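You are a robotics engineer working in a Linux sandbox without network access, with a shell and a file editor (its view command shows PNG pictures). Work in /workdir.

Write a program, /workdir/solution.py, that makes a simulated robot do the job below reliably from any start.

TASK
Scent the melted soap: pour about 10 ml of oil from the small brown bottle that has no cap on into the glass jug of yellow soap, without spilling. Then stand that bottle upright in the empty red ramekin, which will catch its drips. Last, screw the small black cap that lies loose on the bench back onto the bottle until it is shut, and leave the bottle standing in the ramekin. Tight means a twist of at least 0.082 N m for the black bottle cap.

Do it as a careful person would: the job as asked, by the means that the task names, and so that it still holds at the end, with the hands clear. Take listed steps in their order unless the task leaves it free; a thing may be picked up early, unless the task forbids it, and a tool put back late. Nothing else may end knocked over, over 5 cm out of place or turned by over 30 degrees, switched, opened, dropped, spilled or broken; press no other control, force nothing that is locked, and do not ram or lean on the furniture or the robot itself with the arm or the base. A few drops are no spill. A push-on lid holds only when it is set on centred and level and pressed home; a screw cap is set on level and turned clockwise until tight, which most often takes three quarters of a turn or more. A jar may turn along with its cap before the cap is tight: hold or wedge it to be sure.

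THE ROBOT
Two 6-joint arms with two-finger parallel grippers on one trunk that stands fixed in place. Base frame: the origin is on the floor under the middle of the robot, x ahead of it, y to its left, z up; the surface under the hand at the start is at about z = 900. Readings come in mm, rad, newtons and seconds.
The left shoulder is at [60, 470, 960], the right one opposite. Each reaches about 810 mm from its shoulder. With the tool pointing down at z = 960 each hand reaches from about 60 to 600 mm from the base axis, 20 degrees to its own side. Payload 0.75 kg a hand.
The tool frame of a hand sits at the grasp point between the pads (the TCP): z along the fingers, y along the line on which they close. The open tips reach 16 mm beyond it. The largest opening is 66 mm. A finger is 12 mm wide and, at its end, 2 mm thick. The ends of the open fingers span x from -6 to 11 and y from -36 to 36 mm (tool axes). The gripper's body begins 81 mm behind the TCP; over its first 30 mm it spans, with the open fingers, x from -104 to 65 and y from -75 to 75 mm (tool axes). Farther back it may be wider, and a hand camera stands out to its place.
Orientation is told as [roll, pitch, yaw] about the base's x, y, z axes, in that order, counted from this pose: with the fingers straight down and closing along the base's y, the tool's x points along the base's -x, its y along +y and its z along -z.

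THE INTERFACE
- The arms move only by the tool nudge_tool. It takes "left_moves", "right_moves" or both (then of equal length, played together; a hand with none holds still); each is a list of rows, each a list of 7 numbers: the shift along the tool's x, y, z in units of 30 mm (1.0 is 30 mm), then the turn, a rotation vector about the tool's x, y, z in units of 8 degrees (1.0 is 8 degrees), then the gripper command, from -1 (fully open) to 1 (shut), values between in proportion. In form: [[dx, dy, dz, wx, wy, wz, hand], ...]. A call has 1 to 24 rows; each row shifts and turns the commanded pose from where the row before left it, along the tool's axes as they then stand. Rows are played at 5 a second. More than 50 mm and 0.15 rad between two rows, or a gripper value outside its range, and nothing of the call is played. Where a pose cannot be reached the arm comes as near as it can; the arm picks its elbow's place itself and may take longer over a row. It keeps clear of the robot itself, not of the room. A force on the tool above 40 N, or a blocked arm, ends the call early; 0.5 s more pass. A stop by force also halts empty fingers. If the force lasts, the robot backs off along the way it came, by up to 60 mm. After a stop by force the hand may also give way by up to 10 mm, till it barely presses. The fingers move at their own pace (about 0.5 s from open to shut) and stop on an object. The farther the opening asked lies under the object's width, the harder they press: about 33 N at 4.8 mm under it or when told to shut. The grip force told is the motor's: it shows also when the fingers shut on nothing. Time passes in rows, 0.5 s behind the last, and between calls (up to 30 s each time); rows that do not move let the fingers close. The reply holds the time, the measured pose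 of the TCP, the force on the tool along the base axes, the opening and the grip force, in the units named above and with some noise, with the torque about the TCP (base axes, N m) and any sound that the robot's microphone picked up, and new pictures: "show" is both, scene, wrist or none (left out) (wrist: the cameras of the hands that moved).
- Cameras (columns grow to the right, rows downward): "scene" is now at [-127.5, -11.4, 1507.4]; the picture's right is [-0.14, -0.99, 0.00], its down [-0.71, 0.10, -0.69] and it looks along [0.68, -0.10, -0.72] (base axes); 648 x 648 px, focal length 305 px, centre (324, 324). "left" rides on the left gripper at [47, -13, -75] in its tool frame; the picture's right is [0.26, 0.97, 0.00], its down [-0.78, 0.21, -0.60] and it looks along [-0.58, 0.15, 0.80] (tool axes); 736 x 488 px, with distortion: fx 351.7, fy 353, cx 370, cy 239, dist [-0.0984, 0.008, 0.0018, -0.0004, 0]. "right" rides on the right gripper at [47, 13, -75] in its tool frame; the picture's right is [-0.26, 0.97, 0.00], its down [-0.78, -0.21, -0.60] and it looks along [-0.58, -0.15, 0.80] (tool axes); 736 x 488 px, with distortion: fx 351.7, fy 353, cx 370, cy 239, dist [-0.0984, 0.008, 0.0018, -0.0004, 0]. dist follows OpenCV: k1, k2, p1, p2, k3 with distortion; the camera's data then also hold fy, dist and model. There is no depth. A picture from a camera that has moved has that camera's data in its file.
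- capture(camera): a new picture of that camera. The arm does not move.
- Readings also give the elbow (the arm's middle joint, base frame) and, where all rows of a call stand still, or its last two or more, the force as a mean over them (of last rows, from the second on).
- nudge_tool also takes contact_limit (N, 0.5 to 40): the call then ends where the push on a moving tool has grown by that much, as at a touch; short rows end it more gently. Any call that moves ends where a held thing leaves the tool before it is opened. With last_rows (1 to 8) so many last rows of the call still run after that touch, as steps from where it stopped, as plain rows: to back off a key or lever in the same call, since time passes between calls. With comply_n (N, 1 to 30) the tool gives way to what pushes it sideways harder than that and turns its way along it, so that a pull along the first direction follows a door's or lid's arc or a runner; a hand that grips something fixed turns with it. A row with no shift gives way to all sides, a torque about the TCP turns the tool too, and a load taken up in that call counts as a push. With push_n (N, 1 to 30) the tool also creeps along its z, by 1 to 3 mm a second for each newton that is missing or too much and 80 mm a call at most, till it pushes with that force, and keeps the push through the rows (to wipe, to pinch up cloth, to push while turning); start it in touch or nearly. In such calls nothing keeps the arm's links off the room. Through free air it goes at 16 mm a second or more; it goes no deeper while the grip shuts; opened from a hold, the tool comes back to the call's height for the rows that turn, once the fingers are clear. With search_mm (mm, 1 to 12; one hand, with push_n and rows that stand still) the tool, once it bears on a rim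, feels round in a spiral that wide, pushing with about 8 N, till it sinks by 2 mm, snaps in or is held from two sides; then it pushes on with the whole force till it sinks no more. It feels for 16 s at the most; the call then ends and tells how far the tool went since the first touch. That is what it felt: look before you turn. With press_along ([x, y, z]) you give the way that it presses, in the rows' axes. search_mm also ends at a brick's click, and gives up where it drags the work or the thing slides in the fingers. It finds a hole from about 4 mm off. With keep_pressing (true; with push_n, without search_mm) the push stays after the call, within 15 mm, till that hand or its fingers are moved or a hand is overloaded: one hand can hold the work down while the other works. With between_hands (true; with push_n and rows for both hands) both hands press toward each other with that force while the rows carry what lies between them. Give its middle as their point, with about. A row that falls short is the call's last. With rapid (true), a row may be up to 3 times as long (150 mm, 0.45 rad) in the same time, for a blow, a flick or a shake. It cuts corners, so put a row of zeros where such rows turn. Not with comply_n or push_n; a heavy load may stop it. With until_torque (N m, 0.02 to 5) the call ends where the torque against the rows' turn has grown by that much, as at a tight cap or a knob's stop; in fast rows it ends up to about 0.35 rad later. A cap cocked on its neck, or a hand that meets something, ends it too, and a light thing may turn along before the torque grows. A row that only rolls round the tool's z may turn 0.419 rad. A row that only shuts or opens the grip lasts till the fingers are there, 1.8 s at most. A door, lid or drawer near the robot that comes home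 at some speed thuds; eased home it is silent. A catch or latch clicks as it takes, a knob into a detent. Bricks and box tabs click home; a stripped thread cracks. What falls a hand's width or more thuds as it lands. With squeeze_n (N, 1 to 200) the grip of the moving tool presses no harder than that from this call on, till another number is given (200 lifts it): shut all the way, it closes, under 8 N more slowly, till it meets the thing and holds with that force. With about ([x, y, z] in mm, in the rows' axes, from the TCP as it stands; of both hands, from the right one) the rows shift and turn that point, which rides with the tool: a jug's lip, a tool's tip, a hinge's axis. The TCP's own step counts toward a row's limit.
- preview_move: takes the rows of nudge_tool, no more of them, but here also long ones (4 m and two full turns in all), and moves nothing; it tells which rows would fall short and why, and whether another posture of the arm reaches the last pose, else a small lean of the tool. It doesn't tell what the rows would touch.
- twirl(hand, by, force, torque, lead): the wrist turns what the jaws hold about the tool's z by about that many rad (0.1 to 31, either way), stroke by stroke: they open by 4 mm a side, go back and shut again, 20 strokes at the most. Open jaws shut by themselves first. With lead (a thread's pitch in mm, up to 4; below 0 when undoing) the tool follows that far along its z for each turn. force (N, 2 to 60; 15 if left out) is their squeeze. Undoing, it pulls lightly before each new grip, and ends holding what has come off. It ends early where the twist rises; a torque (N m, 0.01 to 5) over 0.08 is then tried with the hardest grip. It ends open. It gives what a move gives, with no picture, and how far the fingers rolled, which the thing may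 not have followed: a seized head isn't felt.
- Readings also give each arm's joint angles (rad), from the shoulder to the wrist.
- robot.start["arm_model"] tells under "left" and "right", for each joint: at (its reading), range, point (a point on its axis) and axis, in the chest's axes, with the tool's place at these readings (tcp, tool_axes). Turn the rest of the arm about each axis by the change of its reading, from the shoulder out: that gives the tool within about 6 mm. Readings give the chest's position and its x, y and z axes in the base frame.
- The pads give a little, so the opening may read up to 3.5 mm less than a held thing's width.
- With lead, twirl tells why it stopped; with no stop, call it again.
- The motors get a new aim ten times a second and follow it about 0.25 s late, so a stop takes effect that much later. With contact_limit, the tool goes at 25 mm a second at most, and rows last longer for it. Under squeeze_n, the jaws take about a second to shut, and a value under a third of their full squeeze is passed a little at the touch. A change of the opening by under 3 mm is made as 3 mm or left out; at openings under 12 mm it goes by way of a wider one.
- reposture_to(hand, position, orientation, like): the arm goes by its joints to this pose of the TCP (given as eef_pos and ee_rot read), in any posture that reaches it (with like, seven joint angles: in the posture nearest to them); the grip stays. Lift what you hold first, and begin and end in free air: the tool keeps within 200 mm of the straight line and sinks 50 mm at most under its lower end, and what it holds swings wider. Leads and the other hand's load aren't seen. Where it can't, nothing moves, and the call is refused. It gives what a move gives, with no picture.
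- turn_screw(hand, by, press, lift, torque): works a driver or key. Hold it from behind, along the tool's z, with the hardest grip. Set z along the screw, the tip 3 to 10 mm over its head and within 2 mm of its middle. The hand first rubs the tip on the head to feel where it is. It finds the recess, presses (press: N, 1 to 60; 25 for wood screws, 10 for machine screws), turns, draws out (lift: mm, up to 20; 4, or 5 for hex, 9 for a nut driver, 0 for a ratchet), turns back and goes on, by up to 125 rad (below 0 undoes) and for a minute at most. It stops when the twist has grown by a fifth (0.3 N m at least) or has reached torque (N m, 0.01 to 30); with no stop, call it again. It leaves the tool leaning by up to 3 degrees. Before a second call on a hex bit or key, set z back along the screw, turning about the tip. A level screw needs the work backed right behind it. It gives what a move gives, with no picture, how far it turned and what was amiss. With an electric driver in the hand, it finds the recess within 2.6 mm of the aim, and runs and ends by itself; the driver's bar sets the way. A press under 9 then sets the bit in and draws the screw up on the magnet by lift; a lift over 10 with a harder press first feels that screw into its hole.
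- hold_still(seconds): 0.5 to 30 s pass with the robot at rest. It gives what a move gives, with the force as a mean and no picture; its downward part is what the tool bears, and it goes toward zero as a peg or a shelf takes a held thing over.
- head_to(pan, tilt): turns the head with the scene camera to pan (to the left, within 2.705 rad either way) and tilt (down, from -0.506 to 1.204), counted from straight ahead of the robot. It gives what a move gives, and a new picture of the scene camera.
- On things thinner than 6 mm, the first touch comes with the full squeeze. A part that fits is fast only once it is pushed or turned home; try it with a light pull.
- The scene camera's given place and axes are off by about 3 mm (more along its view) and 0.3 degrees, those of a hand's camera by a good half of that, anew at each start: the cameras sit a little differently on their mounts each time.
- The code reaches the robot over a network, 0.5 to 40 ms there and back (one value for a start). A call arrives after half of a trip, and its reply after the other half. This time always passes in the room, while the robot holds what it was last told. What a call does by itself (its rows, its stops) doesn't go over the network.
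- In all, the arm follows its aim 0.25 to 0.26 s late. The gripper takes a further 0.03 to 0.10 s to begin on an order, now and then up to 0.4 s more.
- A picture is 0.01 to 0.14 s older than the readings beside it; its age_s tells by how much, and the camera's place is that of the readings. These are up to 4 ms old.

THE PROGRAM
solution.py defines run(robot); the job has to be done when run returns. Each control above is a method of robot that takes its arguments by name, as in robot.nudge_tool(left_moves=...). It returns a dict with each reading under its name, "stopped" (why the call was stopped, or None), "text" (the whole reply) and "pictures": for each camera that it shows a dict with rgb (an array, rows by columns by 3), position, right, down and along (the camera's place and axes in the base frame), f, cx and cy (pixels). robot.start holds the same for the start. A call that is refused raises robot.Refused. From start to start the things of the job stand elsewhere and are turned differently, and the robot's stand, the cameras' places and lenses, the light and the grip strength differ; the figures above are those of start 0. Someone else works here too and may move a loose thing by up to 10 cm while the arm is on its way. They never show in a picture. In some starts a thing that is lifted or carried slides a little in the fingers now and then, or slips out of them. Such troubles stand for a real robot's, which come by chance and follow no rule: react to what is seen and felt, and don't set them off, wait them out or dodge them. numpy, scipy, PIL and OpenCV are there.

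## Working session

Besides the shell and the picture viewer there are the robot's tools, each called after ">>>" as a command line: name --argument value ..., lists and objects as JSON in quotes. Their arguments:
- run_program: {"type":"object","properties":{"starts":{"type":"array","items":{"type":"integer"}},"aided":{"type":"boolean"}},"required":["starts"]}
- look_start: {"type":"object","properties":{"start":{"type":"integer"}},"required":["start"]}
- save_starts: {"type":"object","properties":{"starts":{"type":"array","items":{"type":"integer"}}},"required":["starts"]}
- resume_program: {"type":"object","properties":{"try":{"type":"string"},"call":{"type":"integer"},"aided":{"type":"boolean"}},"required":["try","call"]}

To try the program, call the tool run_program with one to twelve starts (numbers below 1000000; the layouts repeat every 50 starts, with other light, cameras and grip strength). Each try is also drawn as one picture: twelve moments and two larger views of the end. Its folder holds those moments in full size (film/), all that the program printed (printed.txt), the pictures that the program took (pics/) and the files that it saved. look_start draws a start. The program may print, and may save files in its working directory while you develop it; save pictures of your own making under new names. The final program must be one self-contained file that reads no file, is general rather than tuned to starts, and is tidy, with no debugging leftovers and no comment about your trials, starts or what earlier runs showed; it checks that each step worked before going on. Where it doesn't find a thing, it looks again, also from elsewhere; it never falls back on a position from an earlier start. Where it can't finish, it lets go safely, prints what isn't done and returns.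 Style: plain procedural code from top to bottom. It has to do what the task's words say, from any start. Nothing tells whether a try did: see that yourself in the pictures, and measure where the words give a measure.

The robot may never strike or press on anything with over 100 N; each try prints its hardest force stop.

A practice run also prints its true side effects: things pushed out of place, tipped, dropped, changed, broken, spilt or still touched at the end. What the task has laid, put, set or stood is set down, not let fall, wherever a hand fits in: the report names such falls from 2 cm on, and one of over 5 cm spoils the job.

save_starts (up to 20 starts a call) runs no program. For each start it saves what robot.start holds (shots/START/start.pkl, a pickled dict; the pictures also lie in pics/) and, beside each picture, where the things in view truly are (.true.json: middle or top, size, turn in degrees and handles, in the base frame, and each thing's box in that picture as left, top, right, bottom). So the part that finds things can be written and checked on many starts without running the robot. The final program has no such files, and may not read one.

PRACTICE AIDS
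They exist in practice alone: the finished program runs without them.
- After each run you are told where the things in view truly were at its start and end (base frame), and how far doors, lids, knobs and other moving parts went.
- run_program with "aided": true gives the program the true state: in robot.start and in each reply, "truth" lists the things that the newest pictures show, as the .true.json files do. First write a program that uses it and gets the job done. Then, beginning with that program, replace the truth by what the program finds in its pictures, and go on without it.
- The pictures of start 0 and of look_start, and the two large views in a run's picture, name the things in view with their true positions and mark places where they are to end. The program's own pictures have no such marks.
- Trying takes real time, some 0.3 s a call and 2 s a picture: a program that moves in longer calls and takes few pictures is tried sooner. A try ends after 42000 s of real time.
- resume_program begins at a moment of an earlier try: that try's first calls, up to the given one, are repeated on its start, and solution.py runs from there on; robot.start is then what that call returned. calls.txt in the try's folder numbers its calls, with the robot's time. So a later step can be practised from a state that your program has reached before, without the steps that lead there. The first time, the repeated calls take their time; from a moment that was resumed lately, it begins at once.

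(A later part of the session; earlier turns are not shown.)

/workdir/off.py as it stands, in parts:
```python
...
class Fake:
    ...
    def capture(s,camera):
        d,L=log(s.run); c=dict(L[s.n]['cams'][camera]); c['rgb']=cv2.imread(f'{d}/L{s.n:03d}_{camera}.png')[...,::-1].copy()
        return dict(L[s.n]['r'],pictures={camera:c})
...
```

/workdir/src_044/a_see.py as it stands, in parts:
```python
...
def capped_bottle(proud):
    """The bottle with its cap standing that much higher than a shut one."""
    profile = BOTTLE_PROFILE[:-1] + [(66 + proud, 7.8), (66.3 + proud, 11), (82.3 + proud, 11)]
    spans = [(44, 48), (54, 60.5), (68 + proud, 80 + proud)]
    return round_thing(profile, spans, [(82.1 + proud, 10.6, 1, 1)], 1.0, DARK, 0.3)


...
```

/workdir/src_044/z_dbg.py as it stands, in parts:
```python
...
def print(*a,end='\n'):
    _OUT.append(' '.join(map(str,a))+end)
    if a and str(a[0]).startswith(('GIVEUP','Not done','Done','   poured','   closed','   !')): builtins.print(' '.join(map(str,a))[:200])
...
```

>>> run_program --starts '[100,101,102,103,104,105,106,107,108,109,110,111]'

```text
start 100: the program ran to its end; ended at 353 s after 317 calls; force stops 0; side effects: none; picture: runs/045_start100/film.png
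truly, at the start (base frame, mm): lemongrass oil bottle middle [419.0, -6.0, 939.0], turned 117.0 degrees; glass measuring jug middle [653.0, -74.0, 954.0], turned 109.0 degrees; ramekin middle [402.0, 101.0, 923.0], turned -22.0 degrees; microwave time dial middle [613.0, 615.0, 1046.0], turned to 0.0 degrees (shut 0.0, open 330.0); soap mould middle [605.0, -458.0, 914.0], turned -87.0 degrees; microwave start button middle [623.0, 594.0, 946.0], slid to -0.0 (shut 0.0, open 2.0); soap mould middle [599.0, -333.0, 914.0], turned -87.0 degrees; kitchen scale middle [621.0, 379.0, 909.0], turned -87.0 degrees; microwave stop button middle [621.0, 638.0, 946.0], slid to -0.0 (shut 0.0, open 2.0); black bottle cap middle [537.0, -190.0, 908.0], turned -87.0 degrees
truly, at the end (base frame, mm): lemongrass oil bottle middle [411.0, 123.0, 949.0], turned 132.0 degrees; glass measuring jug middle [653.0, -74.0, 954.0], turned 109.0 degrees; ramekin middle [405.0, 102.0, 923.0], turned -13.0 degrees; microwave time dial middle [613.0, 615.0, 1046.0], turned to 0.0 degrees (shut 0.0, open 330.0); soap mould middle [605.0, -458.0, 914.0], turned -87.0 degrees; black bottle cap middle [424.0, 138.0, 977.0], turned 80.0 degrees; microwave start button middle [623.0, 594.0, 946.0], slid to -0.0 (shut 0.0, open 2.0); soap mould middle [599.0, -333.0, 914.0], turned -87.0 degrees; kitchen scale middle [621.0, 379.0, 909.0], turned -87.0 degrees; microwave stop button middle [621.0, 638.0, 946.0], slid to -0.0 (shut 0.0, open 2.0)
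truly, parts that move: microwave time dial turns from 0 (shut) to 330 (open) degrees: 0 at the start, 0 to 0 on the way, 0 at the end; microwave start button slides from 0 (shut) to 2 (open) mm: -0 at the start, -0 to -0 on the way, -0 at the end; microwave stop button slides from 0 (shut) to 2 (open) mm: -0 at the start, -0 to -0 on the way, -0 at the end; kitchen scale tare button slides from 0 (shut) to 2 (open) mm: -0 at the start, -0 to -0 on the way, -0 at the end; spray button slides from 0 (shut) to 6 (open) mm: -0 at the start, -0 to -0 on the way, -0 at the end; on key of the thermometer slides from 0 (shut) to 2 (open) mm: -0 at the start, -0 to -0 on the way, -0 at the end
Done: the soap is scented and the shut bottle stands in the ramekin.

start 101: the program ran to its end; ended at 308 s after 265 calls; force stops 0; side effects: none; picture: runs/045_start101/film.png
truly, at the start (base frame, mm): lemongrass oil bottle middle [334.0, -136.0, 939.0], turned 175.0 degrees; glass measuring jug middle [648.0, -134.0, 954.0], turned 109.0 degrees; ramekin middle [455.0, 80.0, 923.0], turned -106.0 degrees; microwave time dial middle [607.0, 555.0, 1046.0], turned to 0.0 degrees (shut 0.0, open 330.0); microwave start button middle [617.0, 533.0, 946.0], slid to -0.0 (shut 0.0, open 2.0); microwave stop button middle [615.0, 577.0, 946.0], slid to -0.0 (shut 0.0, open 2.0); black bottle cap middle [534.0, -251.0, 908.0], turned -87.0 degrees; kitchen scale middle [616.0, 318.0, 909.0], turned -87.0 degrees
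truly, at the end (base frame, mm): lemongrass oil bottle middle [462.0, 87.0, 947.0], turned 167.0 degrees; glass measuring jug middle [648.0, -134.0, 954.0], turned 109.0 degrees; ramekin middle [460.0, 75.0, 923.0], turned -120.0 degrees; microwave time dial middle [607.0, 555.0, 1046.0], turned to 0.0 degrees (shut 0.0, open 330.0); microwave start button middle [617.0, 533.0, 946.0], slid to -0.0 (shut 0.0, open 2.0); soap mould middle [602.0, -518.0, 914.0], turned -87.0 degrees; soap mould middle [596.0, -393.0, 914.0], turned -87.0 degrees; microwave stop button middle [615.0, 577.0, 946.0], slid to -0.0 (shut 0.0, open 2.0); kitchen scale middle [616.0, 318.0, 909.0], turned -87.0 degrees; black bottle cap middle [462.0, 87.0, 982.0], turned 92.0 degrees
truly, parts that move: microwave time dial turns from 0 (shut) to 330 (open) degrees: 0 at the start, 0 to 0 on the way, 0 at the end; microwave start button slides from 0 (shut) to 2 (open) mm: -0 at the start, -0 to -0 on the way, -0 at the end; microwave stop button slides from 0 (shut) to 2 (open) mm: -0 at the start, -0 to -0 on the way, -0 at the end; kitchen scale tare button slides from 0 (shut) to 2 (open) mm: -0 at the start, -0 to -0 on the way, -0 at the end; spray button slides from 0 (shut) to 6 (open) mm: -0 at the start, -0 to -0 on the way, -0 at the end
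Done: the soap is scented and the shut bottle stands in the ramekin.

start 102: the program ran to its end; ended at 354 s after 304 calls; force stops 0; side effects: none; picture: runs/045_start102/film.png
truly, at the start (base frame, mm): lemongrass oil bottle middle [445.0, -107.0, 939.0], turned -103.0 degrees; glass measuring jug middle [686.0, -160.0, 954.0], turned 110.0 degrees; ramekin middle [477.0, 85.0, 923.0], turned -46.0 degrees; microwave time dial middle [632.0, 529.0, 1046.0], turned to 0.0 degrees (shut 0.0, open 330.0); microwave start button middle [643.0, 507.0, 946.0], slid to -0.0 (shut 0.0, open 2.0); microwave stop button middle [640.0, 551.0, 946.0], slid to -0.0 (shut 0.0, open 2.0); kitchen scale tare button middle [563.0, 232.0, 919.0], slid to -0.0 (shut 0.0, open 2.0); black bottle cap middle [573.0, -279.0, 908.0], turned -86.0 degrees
truly, at the end (base frame, mm): lemongrass oil bottle middle [486.0, 92.0, 947.0], turned -64.0 degrees; glass measuring jug middle [686.0, -160.0, 954.0], turned 110.0 degrees; ramekin middle [480.0, 87.0, 923.0], turned -35.0 degrees; microwave time dial middle [632.0, 529.0, 1046.0], turned to 0.0 degrees (shut 0.0, open 330.0); microwave start button middle [643.0, 507.0, 946.0], slid to -0.0 (shut 0.0, open 2.0); microwave stop button middle [640.0, 551.0, 946.0], slid to -0.0 (shut 0.0, open 2.0); soap mould middle [637.0, -420.0, 914.0], turned -86.0 degrees; soap mould middle [646.0, -544.0, 914.0], turned -86.0 degrees
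truly, parts that move: microwave time dial turns from 0 (shut) to 330 (open) degrees: 0 at the start, 0 to 0 on the way, 0 at the end; microwave start button slides from 0 (shut) to 2 (open) mm: -0 at the start, -0 to -0 on the way, -0 at the end; microwave stop button slides from 0 (shut) to 2 (open) mm: -0 at the start, -0 to -0 on the way, -0 at the end; kitchen scale tare button slides from 0 (shut) to 2 (open) mm: -0 at the start, -0 to -0 on the way, -0 at the end; spray button slides from 0 (shut) to 6 (open) mm: -0 at the start, -0 to -0 on the way, -0 at the end
Done: the soap is scented and the shut bottle stands in the ramekin.

start 103: the program ran to its end; ended at 382 s after 335 calls; force stops 0; side effects: none; picture: runs/045_start103/film.png
truly, at the start (base frame, mm): lemongrass oil bottle middle [471.0, -137.0, 939.0], turned -124.0 degrees; glass measuring jug middle [673.0, -155.0, 954.0], turned 102.0 degrees; ramekin middle [417.0, 107.0, 923.0], turned 100.0 degrees; black bottle cap middle [544.0, -256.0, 908.0], turned -94.0 degrees; microwave time dial middle [719.0, 534.0, 1046.0], turned to 0.0 degrees (shut 0.0, open 330.0)
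truly, at the end (base frame, mm): lemongrass oil bottle middle [415.0, 104.0, 947.0], turned -75.0 degrees; glass measuring jug middle [673.0, -155.0, 954.0], turned 102.0 degrees; ramekin middle [416.0, 106.0, 923.0], turned 131.0 degrees; soap mould middle [578.0, -530.0, 914.0], turned -94.0 degrees; soap mould middle [588.0, -405.0, 914.0], turned -94.0 degrees; black bottle cap middle [415.0, 104.0, 982.0], turned 111.0 degrees; microwave time dial middle [719.0, 534.0, 1046.0], turned to 0.0 degrees (shut 0.0, open 330.0); soap mould middle [677.0, -537.0, 914.0], turned -94.0 degrees
truly, parts that move: microwave time dial turns from 0 (shut) to 330 (open) degrees: 0 at the start, 0 to 0 on the way, 0 at the end; spray button slides from 0 (shut) to 6 (open) mm: -0 at the start, -0 to -0 on the way, -0 at the end; kitchen scale tare button slides from 0 (shut) to 2 (open) mm: -0 at the start, -0 to -0 on the way, -0 at the end
Done: the soap is scented and the shut bottle stands in the ramekin.

start 104: the program ran to its end; ended at 358 s after 331 calls; force stops 0; side effects: none; picture: runs/045_start104/film.png
truly, at the start (base frame, mm): lemongrass oil bottle middle [373.0, -169.0, 939.0], turned -148.0 degrees; glass measuring jug middle [649.0, -151.0, 954.0], turned 101.0 degrees; ramekin middle [486.0, -70.0, 923.0], turned 178.0 degrees; black bottle cap middle [518.0, -250.0, 908.0], turned -96.0 degrees; microwave time dial middle [709.0, 536.0, 1046.0], turned to 0.0 degrees (shut 0.0, open 330.0)
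truly, at the end (base frame, mm): lemongrass oil bottle middle [480.0, -70.0, 947.0], turned -89.0 degrees; glass measuring jug middle [649.0, -151.0, 954.0], turned 101.0 degrees; ramekin middle [481.0, -74.0, 923.0], turned -179.0 degrees; soap mould middle [546.0, -524.0, 914.0], turned -96.0 degrees; soap mould middle [558.0, -400.0, 914.0], turned -96.0 degrees; soap mould middle [645.0, -534.0, 914.0], turned -96.0 degrees; microwave time dial middle [709.0, 536.0, 1046.0], turned to 0.0 degrees (shut 0.0, open 330.0); soap mould middle [658.0, -410.0, 914.0], turned -96.0 degrees
truly, parts that move: microwave time dial turns from 0 (shut) to 330 (open) degrees: 0 at the start, 0 to 0 on the way, 0 at the end; kitchen scale tare button slides from 0 (shut) to 2 (open) mm: -0 at the start, -0 to -0 on the way, -0 at the end; spray button slides from 0 (shut) to 6 (open) mm: -0 at the start, -0 to -0 on the way, -0 at the end
Done: the soap is scented and the shut bottle stands in the ramekin.

start 105: the program ran to its end; ended at 311 s after 276 calls; force stops 0; side effects: none; picture: runs/045_start105/film.png
truly, at the start (base frame, mm): lemongrass oil bottle middle [440.0, -123.0, 939.0], turned -56.0 degrees; glass measuring jug middle [623.0, -98.0, 954.0], turned 105.0 degrees; ramekin middle [389.0, 161.0, 923.0], turned -102.0 degrees; microwave time dial middle [634.0, 592.0, 1046.0], turned to 0.0 degrees (shut 0.0, open 330.0); black bottle cap middle [499.0, -206.0, 908.0], turned -92.0 degrees; microwave start button middle [642.0, 570.0, 946.0], slid to -0.0 (shut 0.0, open 2.0); kitchen scale middle [625.0, 356.0, 909.0], turned -92.0 degrees; microwave stop button middle [643.0, 614.0, 946.0], slid to -0.0 (shut 0.0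, open 2.0); soap mould middle [550.0, -353.0, 914.0], turned -92.0 degrees
truly, at the end (base frame, mm): lemongrass oil bottle middle [387.0, 166.0, 947.0], turned -33.0 degrees; glass measuring jug middle [623.0, -98.0, 954.0], turned 105.0 degrees; ramekin middle [388.0, 159.0, 923.0], turned -93.0 degrees; soap mould middle [547.0, -478.0, 914.0], turned -92.0 degrees; black bottle cap middle [387.0, 166.0, 982.0], turned 70.0 degrees; soap mould middle [550.0, -353.0, 914.0], turned -92.0 degrees; microwave time dial middle [634.0, 592.0, 1046.0], turned to 0.0 degrees (shut 0.0, open 330.0); microwave start button middle [642.0, 570.0, 946.0], slid to -0.0 (shut 0.0, open 2.0); kitchen scale middle [625.0, 356.0, 909.0], turned -92.0 degrees; soap mould middle [647.0, -480.0, 914.0], turned -92.0 degrees; microwave stop button middle [643.0, 614.0, 946.0], slid to -0.0 (shut 0.0, open 2.0); soap mould middle [650.0, -355.0, 914.0], turned -92.0 degrees
truly, parts that move: microwave time dial turns from 0 (shut) to 330 (open) degrees: 0 at the start, 0 to 0 on the way, 0 at the end; microwave start button slides from 0 (shut) to 2 (open) mm: -0 at the start, -0 to -0 on the way, -0 at the end; microwave stop button slides from 0 (shut) to 2 (open) mm: -0 at the start, -0 to -0 on the way, -0 at the end; spray button slides from 0 (shut) to 6 (open) mm: -0 at the start, -0 to -0 on the way, -0 at the end; kitchen scale tare button slides from 0 (shut) to 2 (open) mm: -0 at the start, -0 to -0 on the way, -0 at the end
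Done: the soap is scented and the shut bottle stands in the ramekin.

start 106: the program ran to its end; ended at 345 s after 305 calls; force stops 0; side effects: none; picture: runs/045_start106/film.png
truly, at the start (base frame, mm): lemongrass oil bottle middle [517.0, -108.0, 939.0], turned 101.0 degrees; glass measuring jug middle [686.0, -141.0, 954.0], turned 111.0 degrees; ramekin middle [545.0, 104.0, 923.0], turned -82.0 degrees; microwave time dial middle [625.0, 546.0, 1046.0], turned to 0.0 degrees (shut 0.0, open 330.0); microwave start button middle [635.0, 525.0, 946.0], slid to -0.0 (shut 0.0, open 2.0); microwave stop button middle [632.0, 569.0, 946.0], slid to -0.0 (shut 0.0, open 2.0); black bottle cap middle [575.0, -262.0, 908.0], turned -86.0 degrees; kitchen scale middle [641.0, 310.0, 909.0], turned -86.0 degrees
truly, at the end (base frame, mm): lemongrass oil bottle middle [541.0, 102.0, 947.0], turned 140.0 degrees; glass measuring jug middle [686.0, -141.0, 954.0], turned 111.0 degrees; ramekin middle [542.0, 96.0, 923.0], turned -86.0 degrees; microwave time dial middle [625.0, 546.0, 1046.0], turned to 0.0 degrees (shut 0.0, open 330.0); microwave start button middle [635.0, 525.0, 946.0], slid to -0.0 (shut 0.0, open 2.0); microwave stop button middle [632.0, 569.0, 946.0], slid to -0.0 (shut 0.0, open 2.0); soap mould middle [641.0, -402.0, 914.0], turned -86.0 degrees; soap mould middle [651.0, -526.0, 914.0], turned -86.0 degrees; kitchen scale middle [641.0, 310.0, 909.0], turned -86.0 degrees
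truly, parts that move: microwave time dial turns from 0 (shut) to 330 (open) degrees: 0 at the start, 0 to 0 on the way, 0 at the end; microwave start button slides from 0 (shut) to 2 (open) mm: -0 at the start, -0 to -0 on the way, -0 at the end; microwave stop button slides from 0 (shut) to 2 (open) mm: -0 at the start, -0 to -0 on the way, -0 at the end; kitchen scale tare button slides from 0 (shut) to 2 (open) mm: -0 at the start, -0 to -0 on the way, -0 at the end; spray button slides from 0 (shut) to 6 (open) mm: -0 at the start, -0 to -0 on the way, -0 at the end
Done: the soap is scented and the shut bottle stands in the ramekin.

start 107: the program ran to its end; ended at 371 s after 338 calls; force stops 0; side effects: none; picture: runs/045_start107/film.png
truly, at the start (base frame, mm): lemongrass oil bottle middle [492.0, -139.0, 939.0], turned -140.0 degrees; glass measuring jug middle [651.0, -163.0, 954.0], turned 105.0 degrees; ramekin middle [396.0, 133.0, 923.0], turned -142.0 degrees; microwave time dial middle [664.0, 527.0, 1046.0], turned to 0.0 degrees (shut 0.0, open 330.0); black bottle cap middle [527.0, -271.0, 908.0], turned -92.0 degrees; microwave start button middle [672.0, 505.0, 946.0], slid to -0.0 (shut 0.0, open 2.0); microwave stop button middle [673.0, 549.0, 946.0], slid to -0.0 (shut 0.0, open 2.0)
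truly, at the end (base frame, mm): lemongrass oil bottle middle [342.0, 157.0, 947.0], turned -108.0 degrees; glass measuring jug middle [651.0, -163.0, 954.0], turned 105.0 degrees; ramekin middle [344.0, 152.0, 923.0], turned -123.0 degrees; black bottle cap middle [342.0, 157.0, 982.0], turned 55.0 degrees; soap mould middle [574.0, -542.0, 914.0], turned -92.0 degrees; soap mould middle [578.0, -417.0, 914.0], turned -92.0 degrees; microwave time dial middle [664.0, 527.0, 1046.0], turned to 0.0 degrees (shut 0.0, open 330.0); microwave start button middle [672.0, 505.0, 946.0], slid to -0.0 (shut 0.0, open 2.0); microwave stop button middle [673.0, 549.0, 946.0], slid to -0.0 (shut 0.0, open 2.0); soap mould middle [674.0, -545.0, 914.0], turned -92.0 degrees; soap mould middle [678.0, -420.0, 914.0], turned -92.0 degrees
truly, parts that move: microwave time dial turns from 0 (shut) to 330 (open) degrees: 0 at the start, 0 to 0 on the way, 0 at the end; microwave start button slides from 0 (shut) to 2 (open) mm: -0 at the start, -0 to -0 on the way, -0 at the end; microwave stop button slides from 0 (shut) to 2 (open) mm: -0 at the start, -0 to -0 on the way, -0 at the end; spray button slides from 0 (shut) to 6 (open) mm: -0 at the start, -0 to -0 on the way, -0 at the end; kitchen scale tare button slides from 0 (shut) to 2 (open) mm: -0 at the start, -0 to -0 on the way, -0 at the end
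Done: the soap is scented and the shut bottle stands in the ramekin.

start 108: the program ran to its end; ended at 362 s after 322 calls; force stops 0; side effects: none; picture: runs/045_start108/film.png
truly, at the start (base frame, mm): lemongrass oil bottle middle [419.0, -154.0, 939.0], turned -14.0 degrees; glass measuring jug middle [645.0, -72.0, 954.0], turned 107.0 degrees; ramekin middle [525.0, 222.0, 923.0], turned -57.0 degrees; microwave time dial middle [634.0, 618.0, 1046.0], turned to 0.0 degrees (shut 0.0, open 330.0); black bottle cap middle [525.0, -184.0, 908.0], turned -90.0 degrees; microwave start button middle [643.0, 596.0, 946.0], slid to -0.0 (shut 0.0, open 2.0); kitchen scale middle [632.0, 381.0, 909.0], turned -90.0 degrees; microwave stop button middle [643.0, 640.0, 946.0], slid to -0.0 (shut 0.0, open 2.0); soap mould middle [580.0, -329.0, 914.0], turned -90.0 degrees
truly, at the end (base frame, mm): lemongrass oil bottle middle [524.0, 233.0, 947.0], turned 6.0 degrees; glass measuring jug middle [645.0, -72.0, 954.0], turned 107.0 degrees; ramekin middle [525.0, 220.0, 923.0], turned -55.0 degrees; black bottle cap middle [524.0, 233.0, 982.0], turned 110.0 degrees; soap mould middle [581.0, -454.0, 914.0], turned -90.0 degrees; microwave time dial middle [634.0, 618.0, 1046.0], turned to 0.0 degrees (shut 0.0, open 330.0); soap mould middle [580.0, -329.0, 914.0], turned -90.0 degrees; microwave start button middle [643.0, 596.0, 946.0], slid to -0.0 (shut 0.0, open 2.0); kitchen scale middle [632.0, 381.0, 909.0], turned -90.0 degrees; microwave stop button middle [643.0, 640.0, 946.0], slid to -0.0 (shut 0.0, open 2.0); soap mould middle [681.0, -454.0, 914.0], turned -90.0 degrees
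truly, parts that move: microwave time dial turns from 0 (shut) to 330 (open) degrees: 0 at the start, 0 to 0 on the way, 0 at the end; microwave start button slides from 0 (shut) to 2 (open) mm: -0 at the start, -0 to -0 on the way, -0 at the end; microwave stop button slides from 0 (shut) to 2 (open) mm: -0 at the start, -0 to -0 on the way, -0 at the end; spray button slides from 0 (shut) to 6 (open) mm: -0 at the start, -0 to -0 on the way, -0 at the end; kitchen scale tare button slides from 0 (shut) to 2 (open) mm: -0 at the start, -0 to -0 on the way, -0 at the end
Done: the soap is scented and the shut bottle stands in the ramekin.

start 109: the program ran to its end; ended at 347 s after 315 calls; force stops 0; side effects: none; picture: runs/045_start109/film.png
truly, at the start (base frame, mm): lemongrass oil bottle middle [497.0, -138.0, 939.0], turned -100.0 degrees; glass measuring jug middle [704.0, -172.0, 954.0], turned 112.0 degrees; ramekin middle [559.0, 20.0, 923.0], turned -106.0 degrees; microwave time dial middle [629.0, 514.0, 1046.0], turned to 0.0 degrees (shut 0.0, open 330.0); microwave start button middle [640.0, 493.0, 946.0], slid to -0.0 (shut 0.0, open 2.0); microwave stop button middle [636.0, 536.0, 946.0], slid to -0.0 (shut 0.0, open 2.0); black bottle cap middle [595.0, -295.0, 908.0], turned -84.0 degrees; microwave door middle [632.0, 745.0, 1041.0], turned to 0.0 degrees (shut 0.0, open 100.0)
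truly, at the end (base frame, mm): lemongrass oil bottle middle [546.0, 37.0, 947.0], turned -46.0 degrees; glass measuring jug middle [704.0, -172.0, 954.0], turned 112.0 degrees; ramekin middle [555.0, 24.0, 923.0], turned -93.0 degrees; microwave time dial middle [629.0, 514.0, 1046.0], turned to 0.0 degrees (shut 0.0, open 330.0); microwave start button middle [640.0, 493.0, 946.0], slid to -0.0 (shut 0.0, open 2.0); microwave stop button middle [636.0, 536.0, 946.0], slid to -0.0 (shut 0.0, open 2.0); soap mould middle [664.0, -434.0, 914.0], turned -84.0 degrees; microwave door middle [632.0, 745.0, 1041.0], turned to 0.0 degrees (shut 0.0, open 100.0)
truly, parts that move: microwave time dial turns from 0 (shut) to 330 (open) degrees: 0 at the start, 0 to 0 on the way, 0 at the end; microwave start button slides from 0 (shut) to 2 (open) mm: -0 at the start, -0 to -0 on the way, -0 at the end; microwave stop button slides from 0 (shut) to 2 (open) mm: -0 at the start, -0 to -0 on the way, -0 at the end; microwave door turns from 0 (shut) to 100 (open) degrees: 0 at the start, 0 to 0 on the way, 0 at the end; kitchen scale tare button slides from 0 (shut) to 2 (open) mm: -0 at the start, -0 to -0 on the way, -0 at the end; spray button slides from 0 (shut) to 6 (open) mm: -0 at the start, -0 to -0 on the way, -0 at the end
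Done: the soap is scented and the shut bottle stands in the ramekin.

start 110: the program ran to its end; ended at 332 s after 302 calls; force stops 0; side effects: none; picture: runs/045_start110/film.png
truly, at the start (base frame, mm): lemongrass oil bottle middle [405.0, -33.0, 939.0], turned -107.0 degrees; glass measuring jug middle [635.0, -48.0, 954.0], turned 109.0 degrees; ramekin middle [357.0, 90.0, 923.0], turned 34.0 degrees; microwave time dial middle [592.0, 641.0, 1046.0], turned to 0.0 degrees (shut 0.0, open 330.0); soap mould middle [589.0, -432.0, 914.0], turned -87.0 degrees; kitchen scale middle [602.0, 405.0, 909.0], turned -87.0 degrees; microwave start button middle [603.0, 620.0, 946.0], slid to -0.0 (shut 0.0, open 2.0); soap mould middle [582.0, -307.0, 914.0], turned -87.0 degrees; microwave stop button middle [600.0, 664.0, 946.0], slid to -0.0 (shut 0.0, open 2.0); black bottle cap middle [520.0, -165.0, 908.0], turned -87.0 degrees
truly, at the end (base frame, mm): lemongrass oil bottle middle [356.0, 89.0, 947.0], turned -86.0 degrees; glass measuring jug middle [635.0, -48.0, 954.0], turned 109.0 degrees; ramekin middle [357.0, 90.0, 923.0], turned 58.0 degrees; microwave time dial middle [592.0, 641.0, 1046.0], turned to 0.0 degrees (shut 0.0, open 330.0); soap mould middle [589.0, -432.0, 914.0], turned -87.0 degrees; kitchen scale middle [602.0, 405.0, 909.0], turned -87.0 degrees; microwave start button middle [603.0, 620.0, 946.0], slid to -0.0 (shut 0.0, open 2.0); soap mould middle [582.0, -307.0, 914.0], turned -87.0 degrees; microwave stop button middle [600.0, 664.0, 946.0], slid to -0.0 (shut 0.0, open 2.0); black bottle cap middle [356.0, 89.0, 982.0], turned 73.0 degrees
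truly, parts that move: microwave time dial turns from 0 (shut) to 330 (open) degrees: 0 at the start, 0 to 0 on the way, 0 at the end; microwave start button slides from 0 (shut) to 2 (open) mm: -0 at the start, -0 to -0 on the way, -0 at the end; microwave stop button slides from 0 (shut) to 2 (open) mm: -0 at the start, -0 to -0 on the way, -0 at the end; kitchen scale tare button slides from 0 (shut) to 2 (open) mm: -0 at the start, -0 to -0 on the way, -0 at the end; spray button slides from 0 (shut) to 6 (open) mm: -0 at the start, -0 to -0 on the way, -0 at the end; on key of the thermometer slides from 0 (shut) to 2 (open) mm: -0 at the start, -0 to -0 on the way, -0 at the end
Done: the soap is scented and the shut bottle stands in the ramekin.

start 111: the program ran to its end; ended at 280 s after 260 calls; force stops 0; side effects: none; picture: runs/045_start111/film.png
truly, at the start (base frame, mm): lemongrass oil bottle middle [477.0, -271.0, 939.0], turned -158.0 degrees; glass measuring jug middle [730.0, -302.0, 954.0], turned 112.0 degrees; ramekin middle [431.0, -142.0, 923.0], turned 162.0 degrees; microwave time dial middle [656.0, 384.0, 1046.0], turned to 0.0 degrees (shut 0.0, open 330.0); microwave door middle [659.0, 615.0, 1041.0], turned to 0.0 degrees (shut 0.0, open 100.0); microwave stop button middle [663.0, 407.0, 946.0], slid to -0.0 (shut 0.0, open 2.0); microwave start button middle [667.0, 363.0, 946.0], slid to -0.0 (shut 0.0, open 2.0)
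truly, at the end (base frame, mm): lemongrass oil bottle middle [434.0, -136.0, 947.0], turned -132.0 degrees; glass measuring jug middle [730.0, -302.0, 954.0], turned 112.0 degrees; ramekin middle [431.0, -142.0, 923.0], turned 162.0 degrees; microwave time dial middle [656.0, 384.0, 1046.0], turned to 0.0 degrees (shut 0.0, open 330.0); black bottle cap middle [434.0, -136.0, 982.0], turned 101.0 degrees; microwave door middle [659.0, 615.0, 1041.0], turned to 0.0 degrees (shut 0.0, open 100.0); microwave stop button middle [663.0, 407.0, 946.0], slid to -0.0 (shut 0.0, open 2.0); microwave start button middle [667.0, 363.0, 946.0], slid to -0.0 (shut 0.0, open 2.0)
truly, parts that move: microwave time dial turns from 0 (shut) to 330 (open) degrees: 0 at the start, 0 to 0 on the way, 0 at the end; microwave door turns from 0 (shut) to 100 (open) degrees: 0 at the start, 0 to 0 on the way, 0 at the end; microwave stop button slides from 0 (shut) to 2 (open) mm: -0 at the start, -0 to -0 on the way, -0 at the end; microwave start button slides from 0 (shut) to 2 (open) mm: -0 at the start, -0 to -0 on the way, -0 at the end; kitchen scale tare button slides from 0 (shut) to 2 (open) mm: -0 at the start, -0 to -0 on the way, -0 at the end; spray button slides from 0 (shut) to 6 (open) mm: -0 at the start, -0 to -0 on the way, -0 at the end
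Done: the soap is scented and the shut bottle stands in the ramekin.
```

View /workdir/runs/045_start100/film.png

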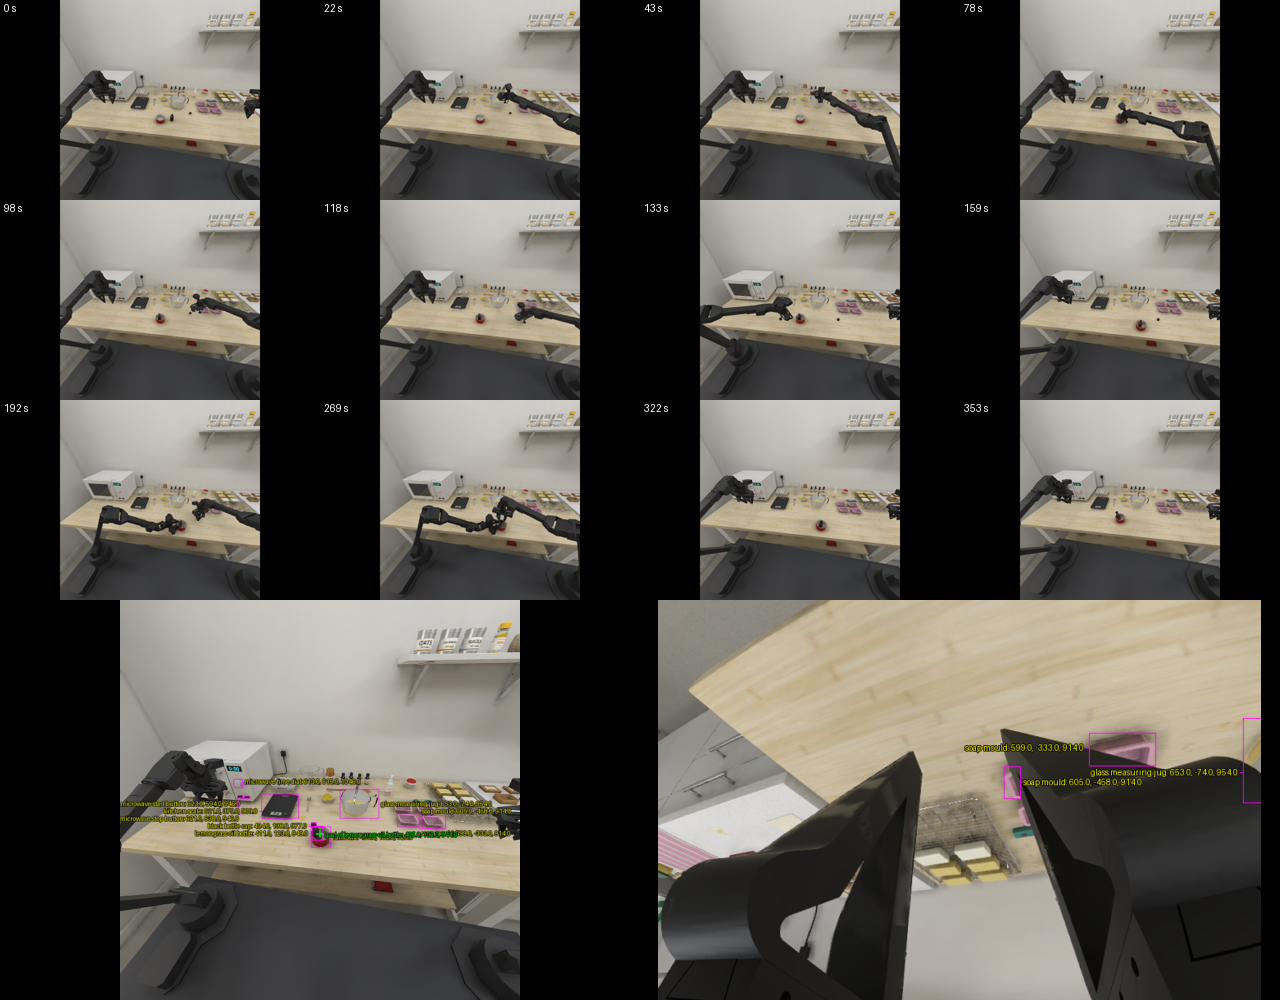

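```bash
cd /workdir/runs/045_start100 && ls; ls pics | grep png | tail -30 | tr '\n' ' '; tail -62 calls.txt | cut -c1-170
```

```text
calls.txt
film
film.png
pics
printed.txt
solution.py
157_scene.png 162_left.png 163_scene.png 167_left.png 169_left.png 183_scene.png 187_left.png 190_left.png 192_left.png 194_left.png 199_left.png 200_scene.png 204_right.png 205_scene.png 207_right.png 209_right.png 215_right.png 219_right.png 222_right.png 223_right.png 225_right.png 228_left.png 233_left.png 318_left.png 329_scene.png 333_left.png 334_scene.png 337_left.png 339_left.png 351_scene.png 256 267.3 s nudge_tool
257 268.7 s nudge_tool
258 269.8 s nudge_tool
259 270.9 s nudge_tool
260 272.1 s nudge_tool
261 273.2 s nudge_tool
262 274.4 s nudge_tool
263 275.5 s nudge_tool
264 276.9 s nudge_tool
265 279.8 s nudge_tool
266 281.1 s nudge_tool
267 282.3 s nudge_tool
268 283.4 s nudge_tool
269 284.6 s nudge_tool
270 285.7 s nudge_tool
271 286.8 s hold_still
272 287.8 s hold_still
273 288.8 s hold_still
274 289.8 s nudge_tool
275 290.7 s nudge_tool
276 291.7 s hold_still
277 292.8 s hold_still
278 293.8 s hold_still
279 294.8 s nudge_tool
280 295.8 s hold_still
281 296.8 s hold_still
282 297.8 s hold_still
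283 298.8 s nudge_tool
284 300.1 s nudge_tool
285 301.7 s nudge_tool
286 301.7 s capture
287 303.5 s nudge_tool
288 304.7 s nudge_tool
289 310.0 s nudge_tool
290 311.6 s nudge_tool
291 312.5 s nudge_tool
292 313.9 s nudge_tool
293 315.6 s nudge_tool
294 317.3 s nudge_tool
295 322.1 s nudge_tool
296 322.1 s capture
297 323.5 s nudge_tool
298 328.1 s nudge_tool
299 329.4 s nudge_tool
300 329.5 s capture
301 329.9 s capture
302 331.2 s nudge_tool
303 333.4 s nudge_tool
304 333.4 s capture
305 335.0 s nudge_tool
306 335.1 s capture
307 336.4 s nudge_tool
308 337.8 s nudge_tool
309 341.9 s nudge_tool
310 342.9 s nudge_tool
311 343.8 s nudge_tool
312 344.8 s nudge_tool
313 345.9 s nudge_tool
314 347.6 s nudge_tool
315 349.4 s nudge_tool
316 353.1 s nudge_tool
317 353.2 s capture
```

```bash
cd /workdir && python - <<'E'
import cv2,numpy as np
d='runs/045_start100/pics/'
ims=[cv2.imread(d+n+'.png') for n in ('333_left','337_left','339_left')]
s=[cv2.imread(d+n+'_scene.png') for n in ('329','351')]
a=cv2.resize(s[0][360:440,350:410],(368,488),interpolation=cv2.INTER_CUBIC); b=cv2.resize(s[1][335:415,295:355],(368,488),interpolation=cv2.INTER_CUBIC)
m=np.vstack([np.hstack(ims[:2]),np.hstack([ims[2],a,b])])
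cv2.imwrite('m.png',(255*(m/255.)**.7).astype(np.uint8))
E
```

```text
(no output)
```

View /workdir/m.png

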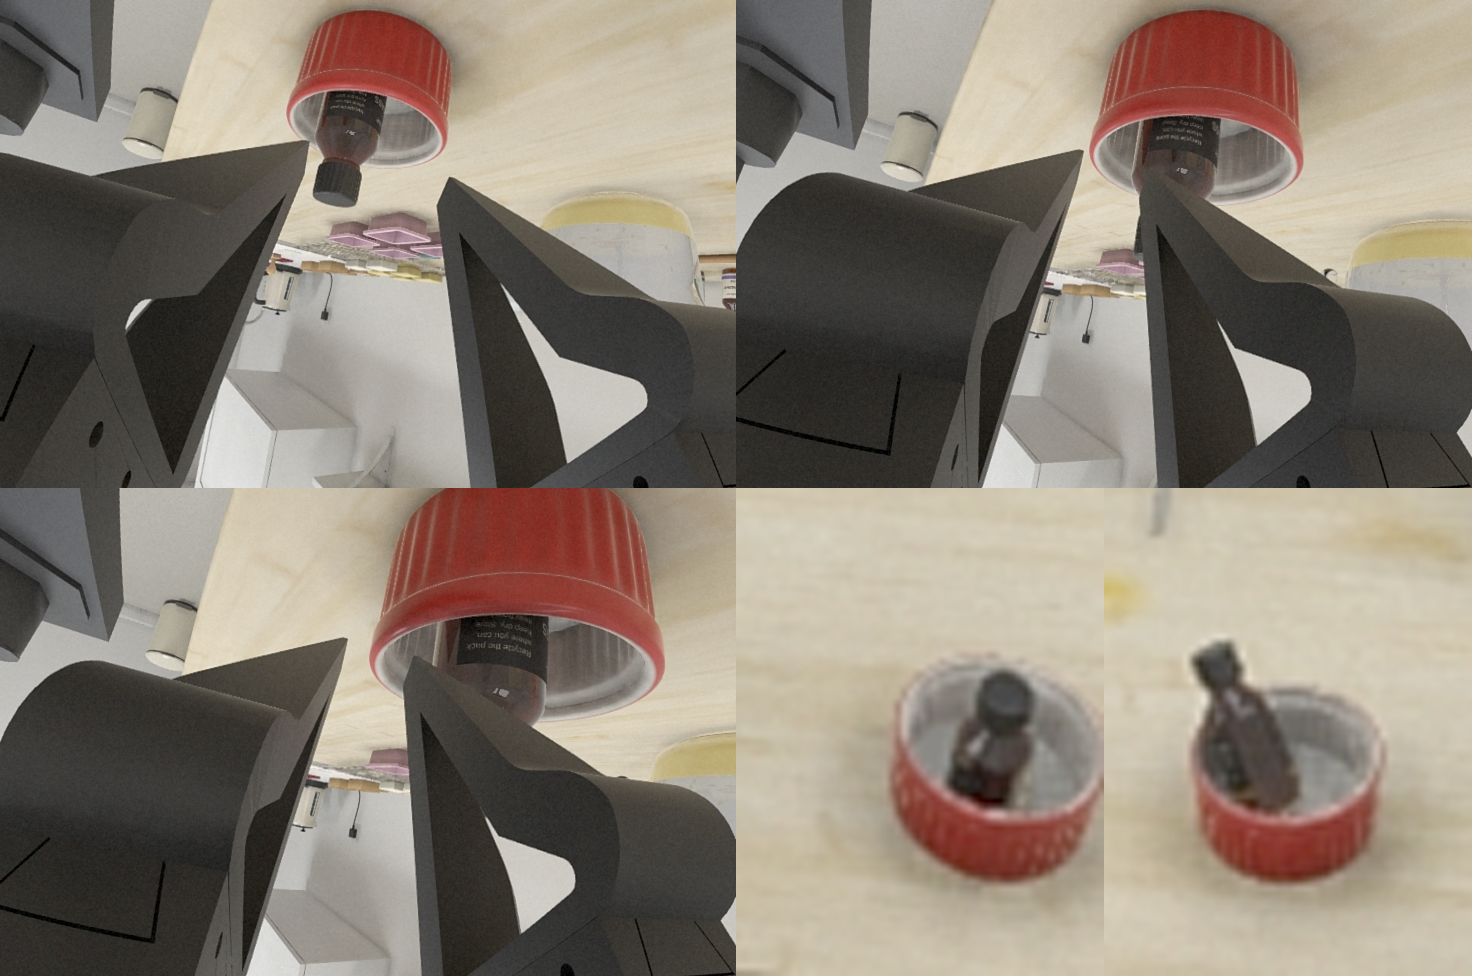

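```bash
cd /workdir && cp solution.py final_045.py && cat > solution.py <<'E'
def run(robot):
    for k in range(2):
        r = robot.capture(camera="left" if k else "scene")
        for t in r.get("truth", []):
            if t["name"] in ("ramekin","lemongrass oil bottle"): print(t["name"], t["centre"], t["yaw"], t["tilt"], t["foot_top_z"])
    print(r["left_eef_pos"], r["left_ee_rot"], r["left_finger_gap"], r["left_force"])
E
cat runs/045_start100/pics/339_left.json | head -30; cat sl.py
```

```text
{"position": [260.3, -22.3, 994.5], "right": [0.7941, 0.5793, -0.1838], "down": [0.2722, -0.0686, 0.9598], "along": [0.5434, -0.8122, -0.2121], "f": 351.7, "cx": 370.0, "cy": 239.0, "fy": 353.0, "dist": [-0.0984, 0.008, 0.0018, -0.0004, 0], "model": "radial", "age_s": 0.127}# sl.py run a b [hand]: clock, pose, gap, grip force, force
from off import *
run,a,b=sys.argv[1],int(sys.argv[2]),int(sys.argv[3]); h='left' if sys.argv[4:]==['l'] else 'right'
d,L=log(run)
for n in range(a,min(b+1,len(L))):
    e=L[n]; r=e['r']
    if h+'_eef_pos' not in r: print(n,e['name'][:3],*[f[0][:10]+' '+say(f[4]) for f in e.get('fits',[])[-1:]]); continue
    state['readings']=r; rows=e['kw'].get(h+'_moves'); m=measured(h)
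    t=[t for t in r.get('truth',[]) if ('oil bottle' in t['name'] or 'cap' in t['name']) and t['centre'][0]<800 and apart(t['centre'],m)<90]
    print(n,len(rows) if rows else e['name'][:4],round(r['clock'],1),' '.join('%.1f'%x for x in m),f"s{np.hypot(*wrist(h,m,m[3])):.0f} g{r[h+'_finger_gap']}/{r[h+'_grip_force']:.0f} F{np.round(r[h+'_force']).astype(int).tolist()} tw{twist(h):.2f}".replace(', ',','),*[f"{x['name'][-3:]}:{x['centre'][0]:.0f},{x['centre'][1]:.0f},{x['foot_top_z'][0]:.0f}t{x['tilt']}" for x in t])
```

>>> resume_program --try "045_start100" --call 312 --aided true

```text
start 100: the program crashed; ended at 345 s after 2 calls; force stops 0; side effects: ramekin is still touched; lemongrass oil/cap is still touched; picture: runs/046_start100/film.png
truly, at the start (base frame, mm): lemongrass oil bottle middle [419.0, -6.0, 939.0], turned 117.0 degrees; glass measuring jug middle [653.0, -74.0, 954.0], turned 109.0 degrees; ramekin middle [402.0, 101.0, 923.0], turned -22.0 degrees; microwave time dial middle [613.0, 615.0, 1046.0], turned to 0.0 degrees (shut 0.0, open 330.0); soap mould middle [605.0, -458.0, 914.0], turned -87.0 degrees; microwave start button middle [623.0, 594.0, 946.0], slid to -0.0 (shut 0.0, open 2.0); soap mould middle [599.0, -333.0, 914.0], turned -87.0 degrees; kitchen scale middle [621.0, 379.0, 909.0], turned -87.0 degrees; microwave stop button middle [621.0, 638.0, 946.0], slid to -0.0 (shut 0.0, open 2.0); black bottle cap middle [537.0, -190.0, 908.0], turned -87.0 degrees
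truly, at the end (base frame, mm): lemongrass oil bottle middle [395.0, 102.0, 948.0], turned 136.0 degrees; glass measuring jug middle [653.0, -74.0, 954.0], turned 109.0 degrees; ramekin middle [405.0, 102.0, 923.0], turned -13.0 degrees; black bottle cap middle [397.0, 102.0, 983.0], turned 80.0 degrees; stirring spoon middle [682.0, -54.0, 965.0], turned 171.0 degrees; teaspoon middle [668.0, 221.0, 907.0], turned 8.0 degrees; small dish middle [736.0, 112.0, 916.0], turned -87.0 degrees; soap mould middle [605.0, -458.0, 914.0], turned -87.0 degrees; kitchen scale middle [621.0, 379.0, 909.0], turned -87.0 degrees; soap mould middle [599.0, -333.0, 914.0], turned -87.0 degrees
truly, parts that move: microwave time dial turns from 0 (shut) to 330 (open) degrees: 0 at the start, 0 to 0 on the way, 0 at the end; microwave start button slides from 0 (shut) to 2 (open) mm: -0 at the start, -0 to -0 on the way, -0 at the end; microwave stop button slides from 0 (shut) to 2 (open) mm: -0 at the start, -0 to -0 on the way, -0 at the end; on key of the thermometer slides from 0 (shut) to 2 (open) mm: -0 at the start, -0 to -0 on the way, -0 at the end
ramekin [405.0, 102.0, 923.0] -13.0 0 [900.0, 946.0]
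lemongrass oil bottle [395.0, 102.0, 948.0] 136.0 3 [908.0, 989.0]
ramekin [405.0, 102.0, 923.0] -13.0 0 [900.0, 946.0]
Traceback (most recent call last):
  File "solution.py", line 6, in run
    print(r["left_eef_pos"], r["left_ee_rot"], r["left_finger_gap"], r["left_force"])
          ~^^^^^^^^^^^^^^^^
KeyError: 'left_eef_pos'
```

```bash
cd /workdir && cat > t12.py <<'E'
from off import *
def clearance(tilt,gap,side,toward,back=7,height=-1):
    t=np.radians(tilt); z=np.array([np.sin(t),0,-np.cos(t)]); x=np.array([-np.cos(t),0,-np.sin(t)])
    P=[]
    for s in np.linspace(0,1,60):
        zz=16.5-68.5*s; w=6.5+22.5*s; th=3.5+22.5*s
        for xx in np.linspace(-w,w,21): P.append(np.array([-back,42-gap/2-th,46+height])+zz*z+xx*x)
    P=np.array(P); H,R=np.array(capped_bottle(0)['profile']).T
    h=np.linspace(0,82.3,200); r=np.interp(h,H,R)
    d=np.hypot(P[:,0]+toward,P[:,1]-side); ok=(P[:,2]-8<82.3)
    c=(d-np.interp(P[:,2]-8,H,R))[ok]; return round(c.min(),1), round(P[ok][c.argmin(),2]-8)
for side,toward in ((7.3,6.8),(0,0),(-4,6),(5,10),(10,5)):
    print(side,toward,[(tilt,[clearance(tilt,g,side,toward) for g in (4,19)]) for tilt in (42,50,58,65)])
E
python t12.py | sed 's/np.float64//g'; python - <<'E'
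import cv2,numpy as np,glob
ims=[]
for r in ('045_start107','045_start103'):
    fs=sorted(glob.glob(f'/workdir/runs/{r}/pics/*_scene.png')); print(r,[f[-13:-10] for f in fs])
    for f in fs[:21]:
        i=cv2.imread(f)[270:440,230:450].copy(); cv2.putText(i,f[-13:-10],(2,12),0,.45,(255,0,0),1); ims.append(i)
    while len(ims)%7: ims.append(ims[0]*0)
cv2.imwrite('/workdir/m.png',np.vstack([np.hstack(ims[k:k+7]) for k in range(0,len(ims),7)]))
E
```

```text
7.3 6.8 [(42, [((2.6), 82), ((-3.4), 75)]), (50, [((4.4), 49), ((-2.9), 49)]), (58, [((4.7), 49), ((-2.5), 49)]), (65, [((5.0), 49), ((-2.2), 49)])]
0 0 [(42, [((12.5), 82), ((5.4), 50)]), (50, [((13.1), 49), ((5.8), 49)]), (58, [((13.5), 49), ((6.3), 49)]), (65, [((13.9), 49), ((6.8), 49)])]
-4 6 [(42, [((13.1), 82), ((6.2), 82)]), (50, [((15.6), 50), ((8.2), 49)]), (58, [((15.8), 49), ((8.6), 49)]), (65, [((16.1), 49), ((8.9), 49)])]
5 10 [(42, [((3.2), 82), ((-3.5), 82)]), (50, [((5.8), 49), ((-1.4), 49)]), (58, [((6.0), 49), ((-1.2), 49)]), (65, [((6.3), 49), ((-0.9), 49)])]
10 5 [(42, [((1.5), 78), ((-5.4), 50)]), (50, [((2.2), 49), ((-5.0), 50)]), (58, [((2.6), 49), ((-4.7), 49)]), (65, [((2.9), 49), ((-4.3), 49)])]
045_start107 ['000', '002', '008', '028', '110', '112', '118', '127', '133', '153', '176', '194', '199', '351', '356', '373']
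045_start103 ['000', '002', '008', '035', '041', '063', '123', '145', '151', '163', '168', '187', '203', '208', '345', '350', '368']
```

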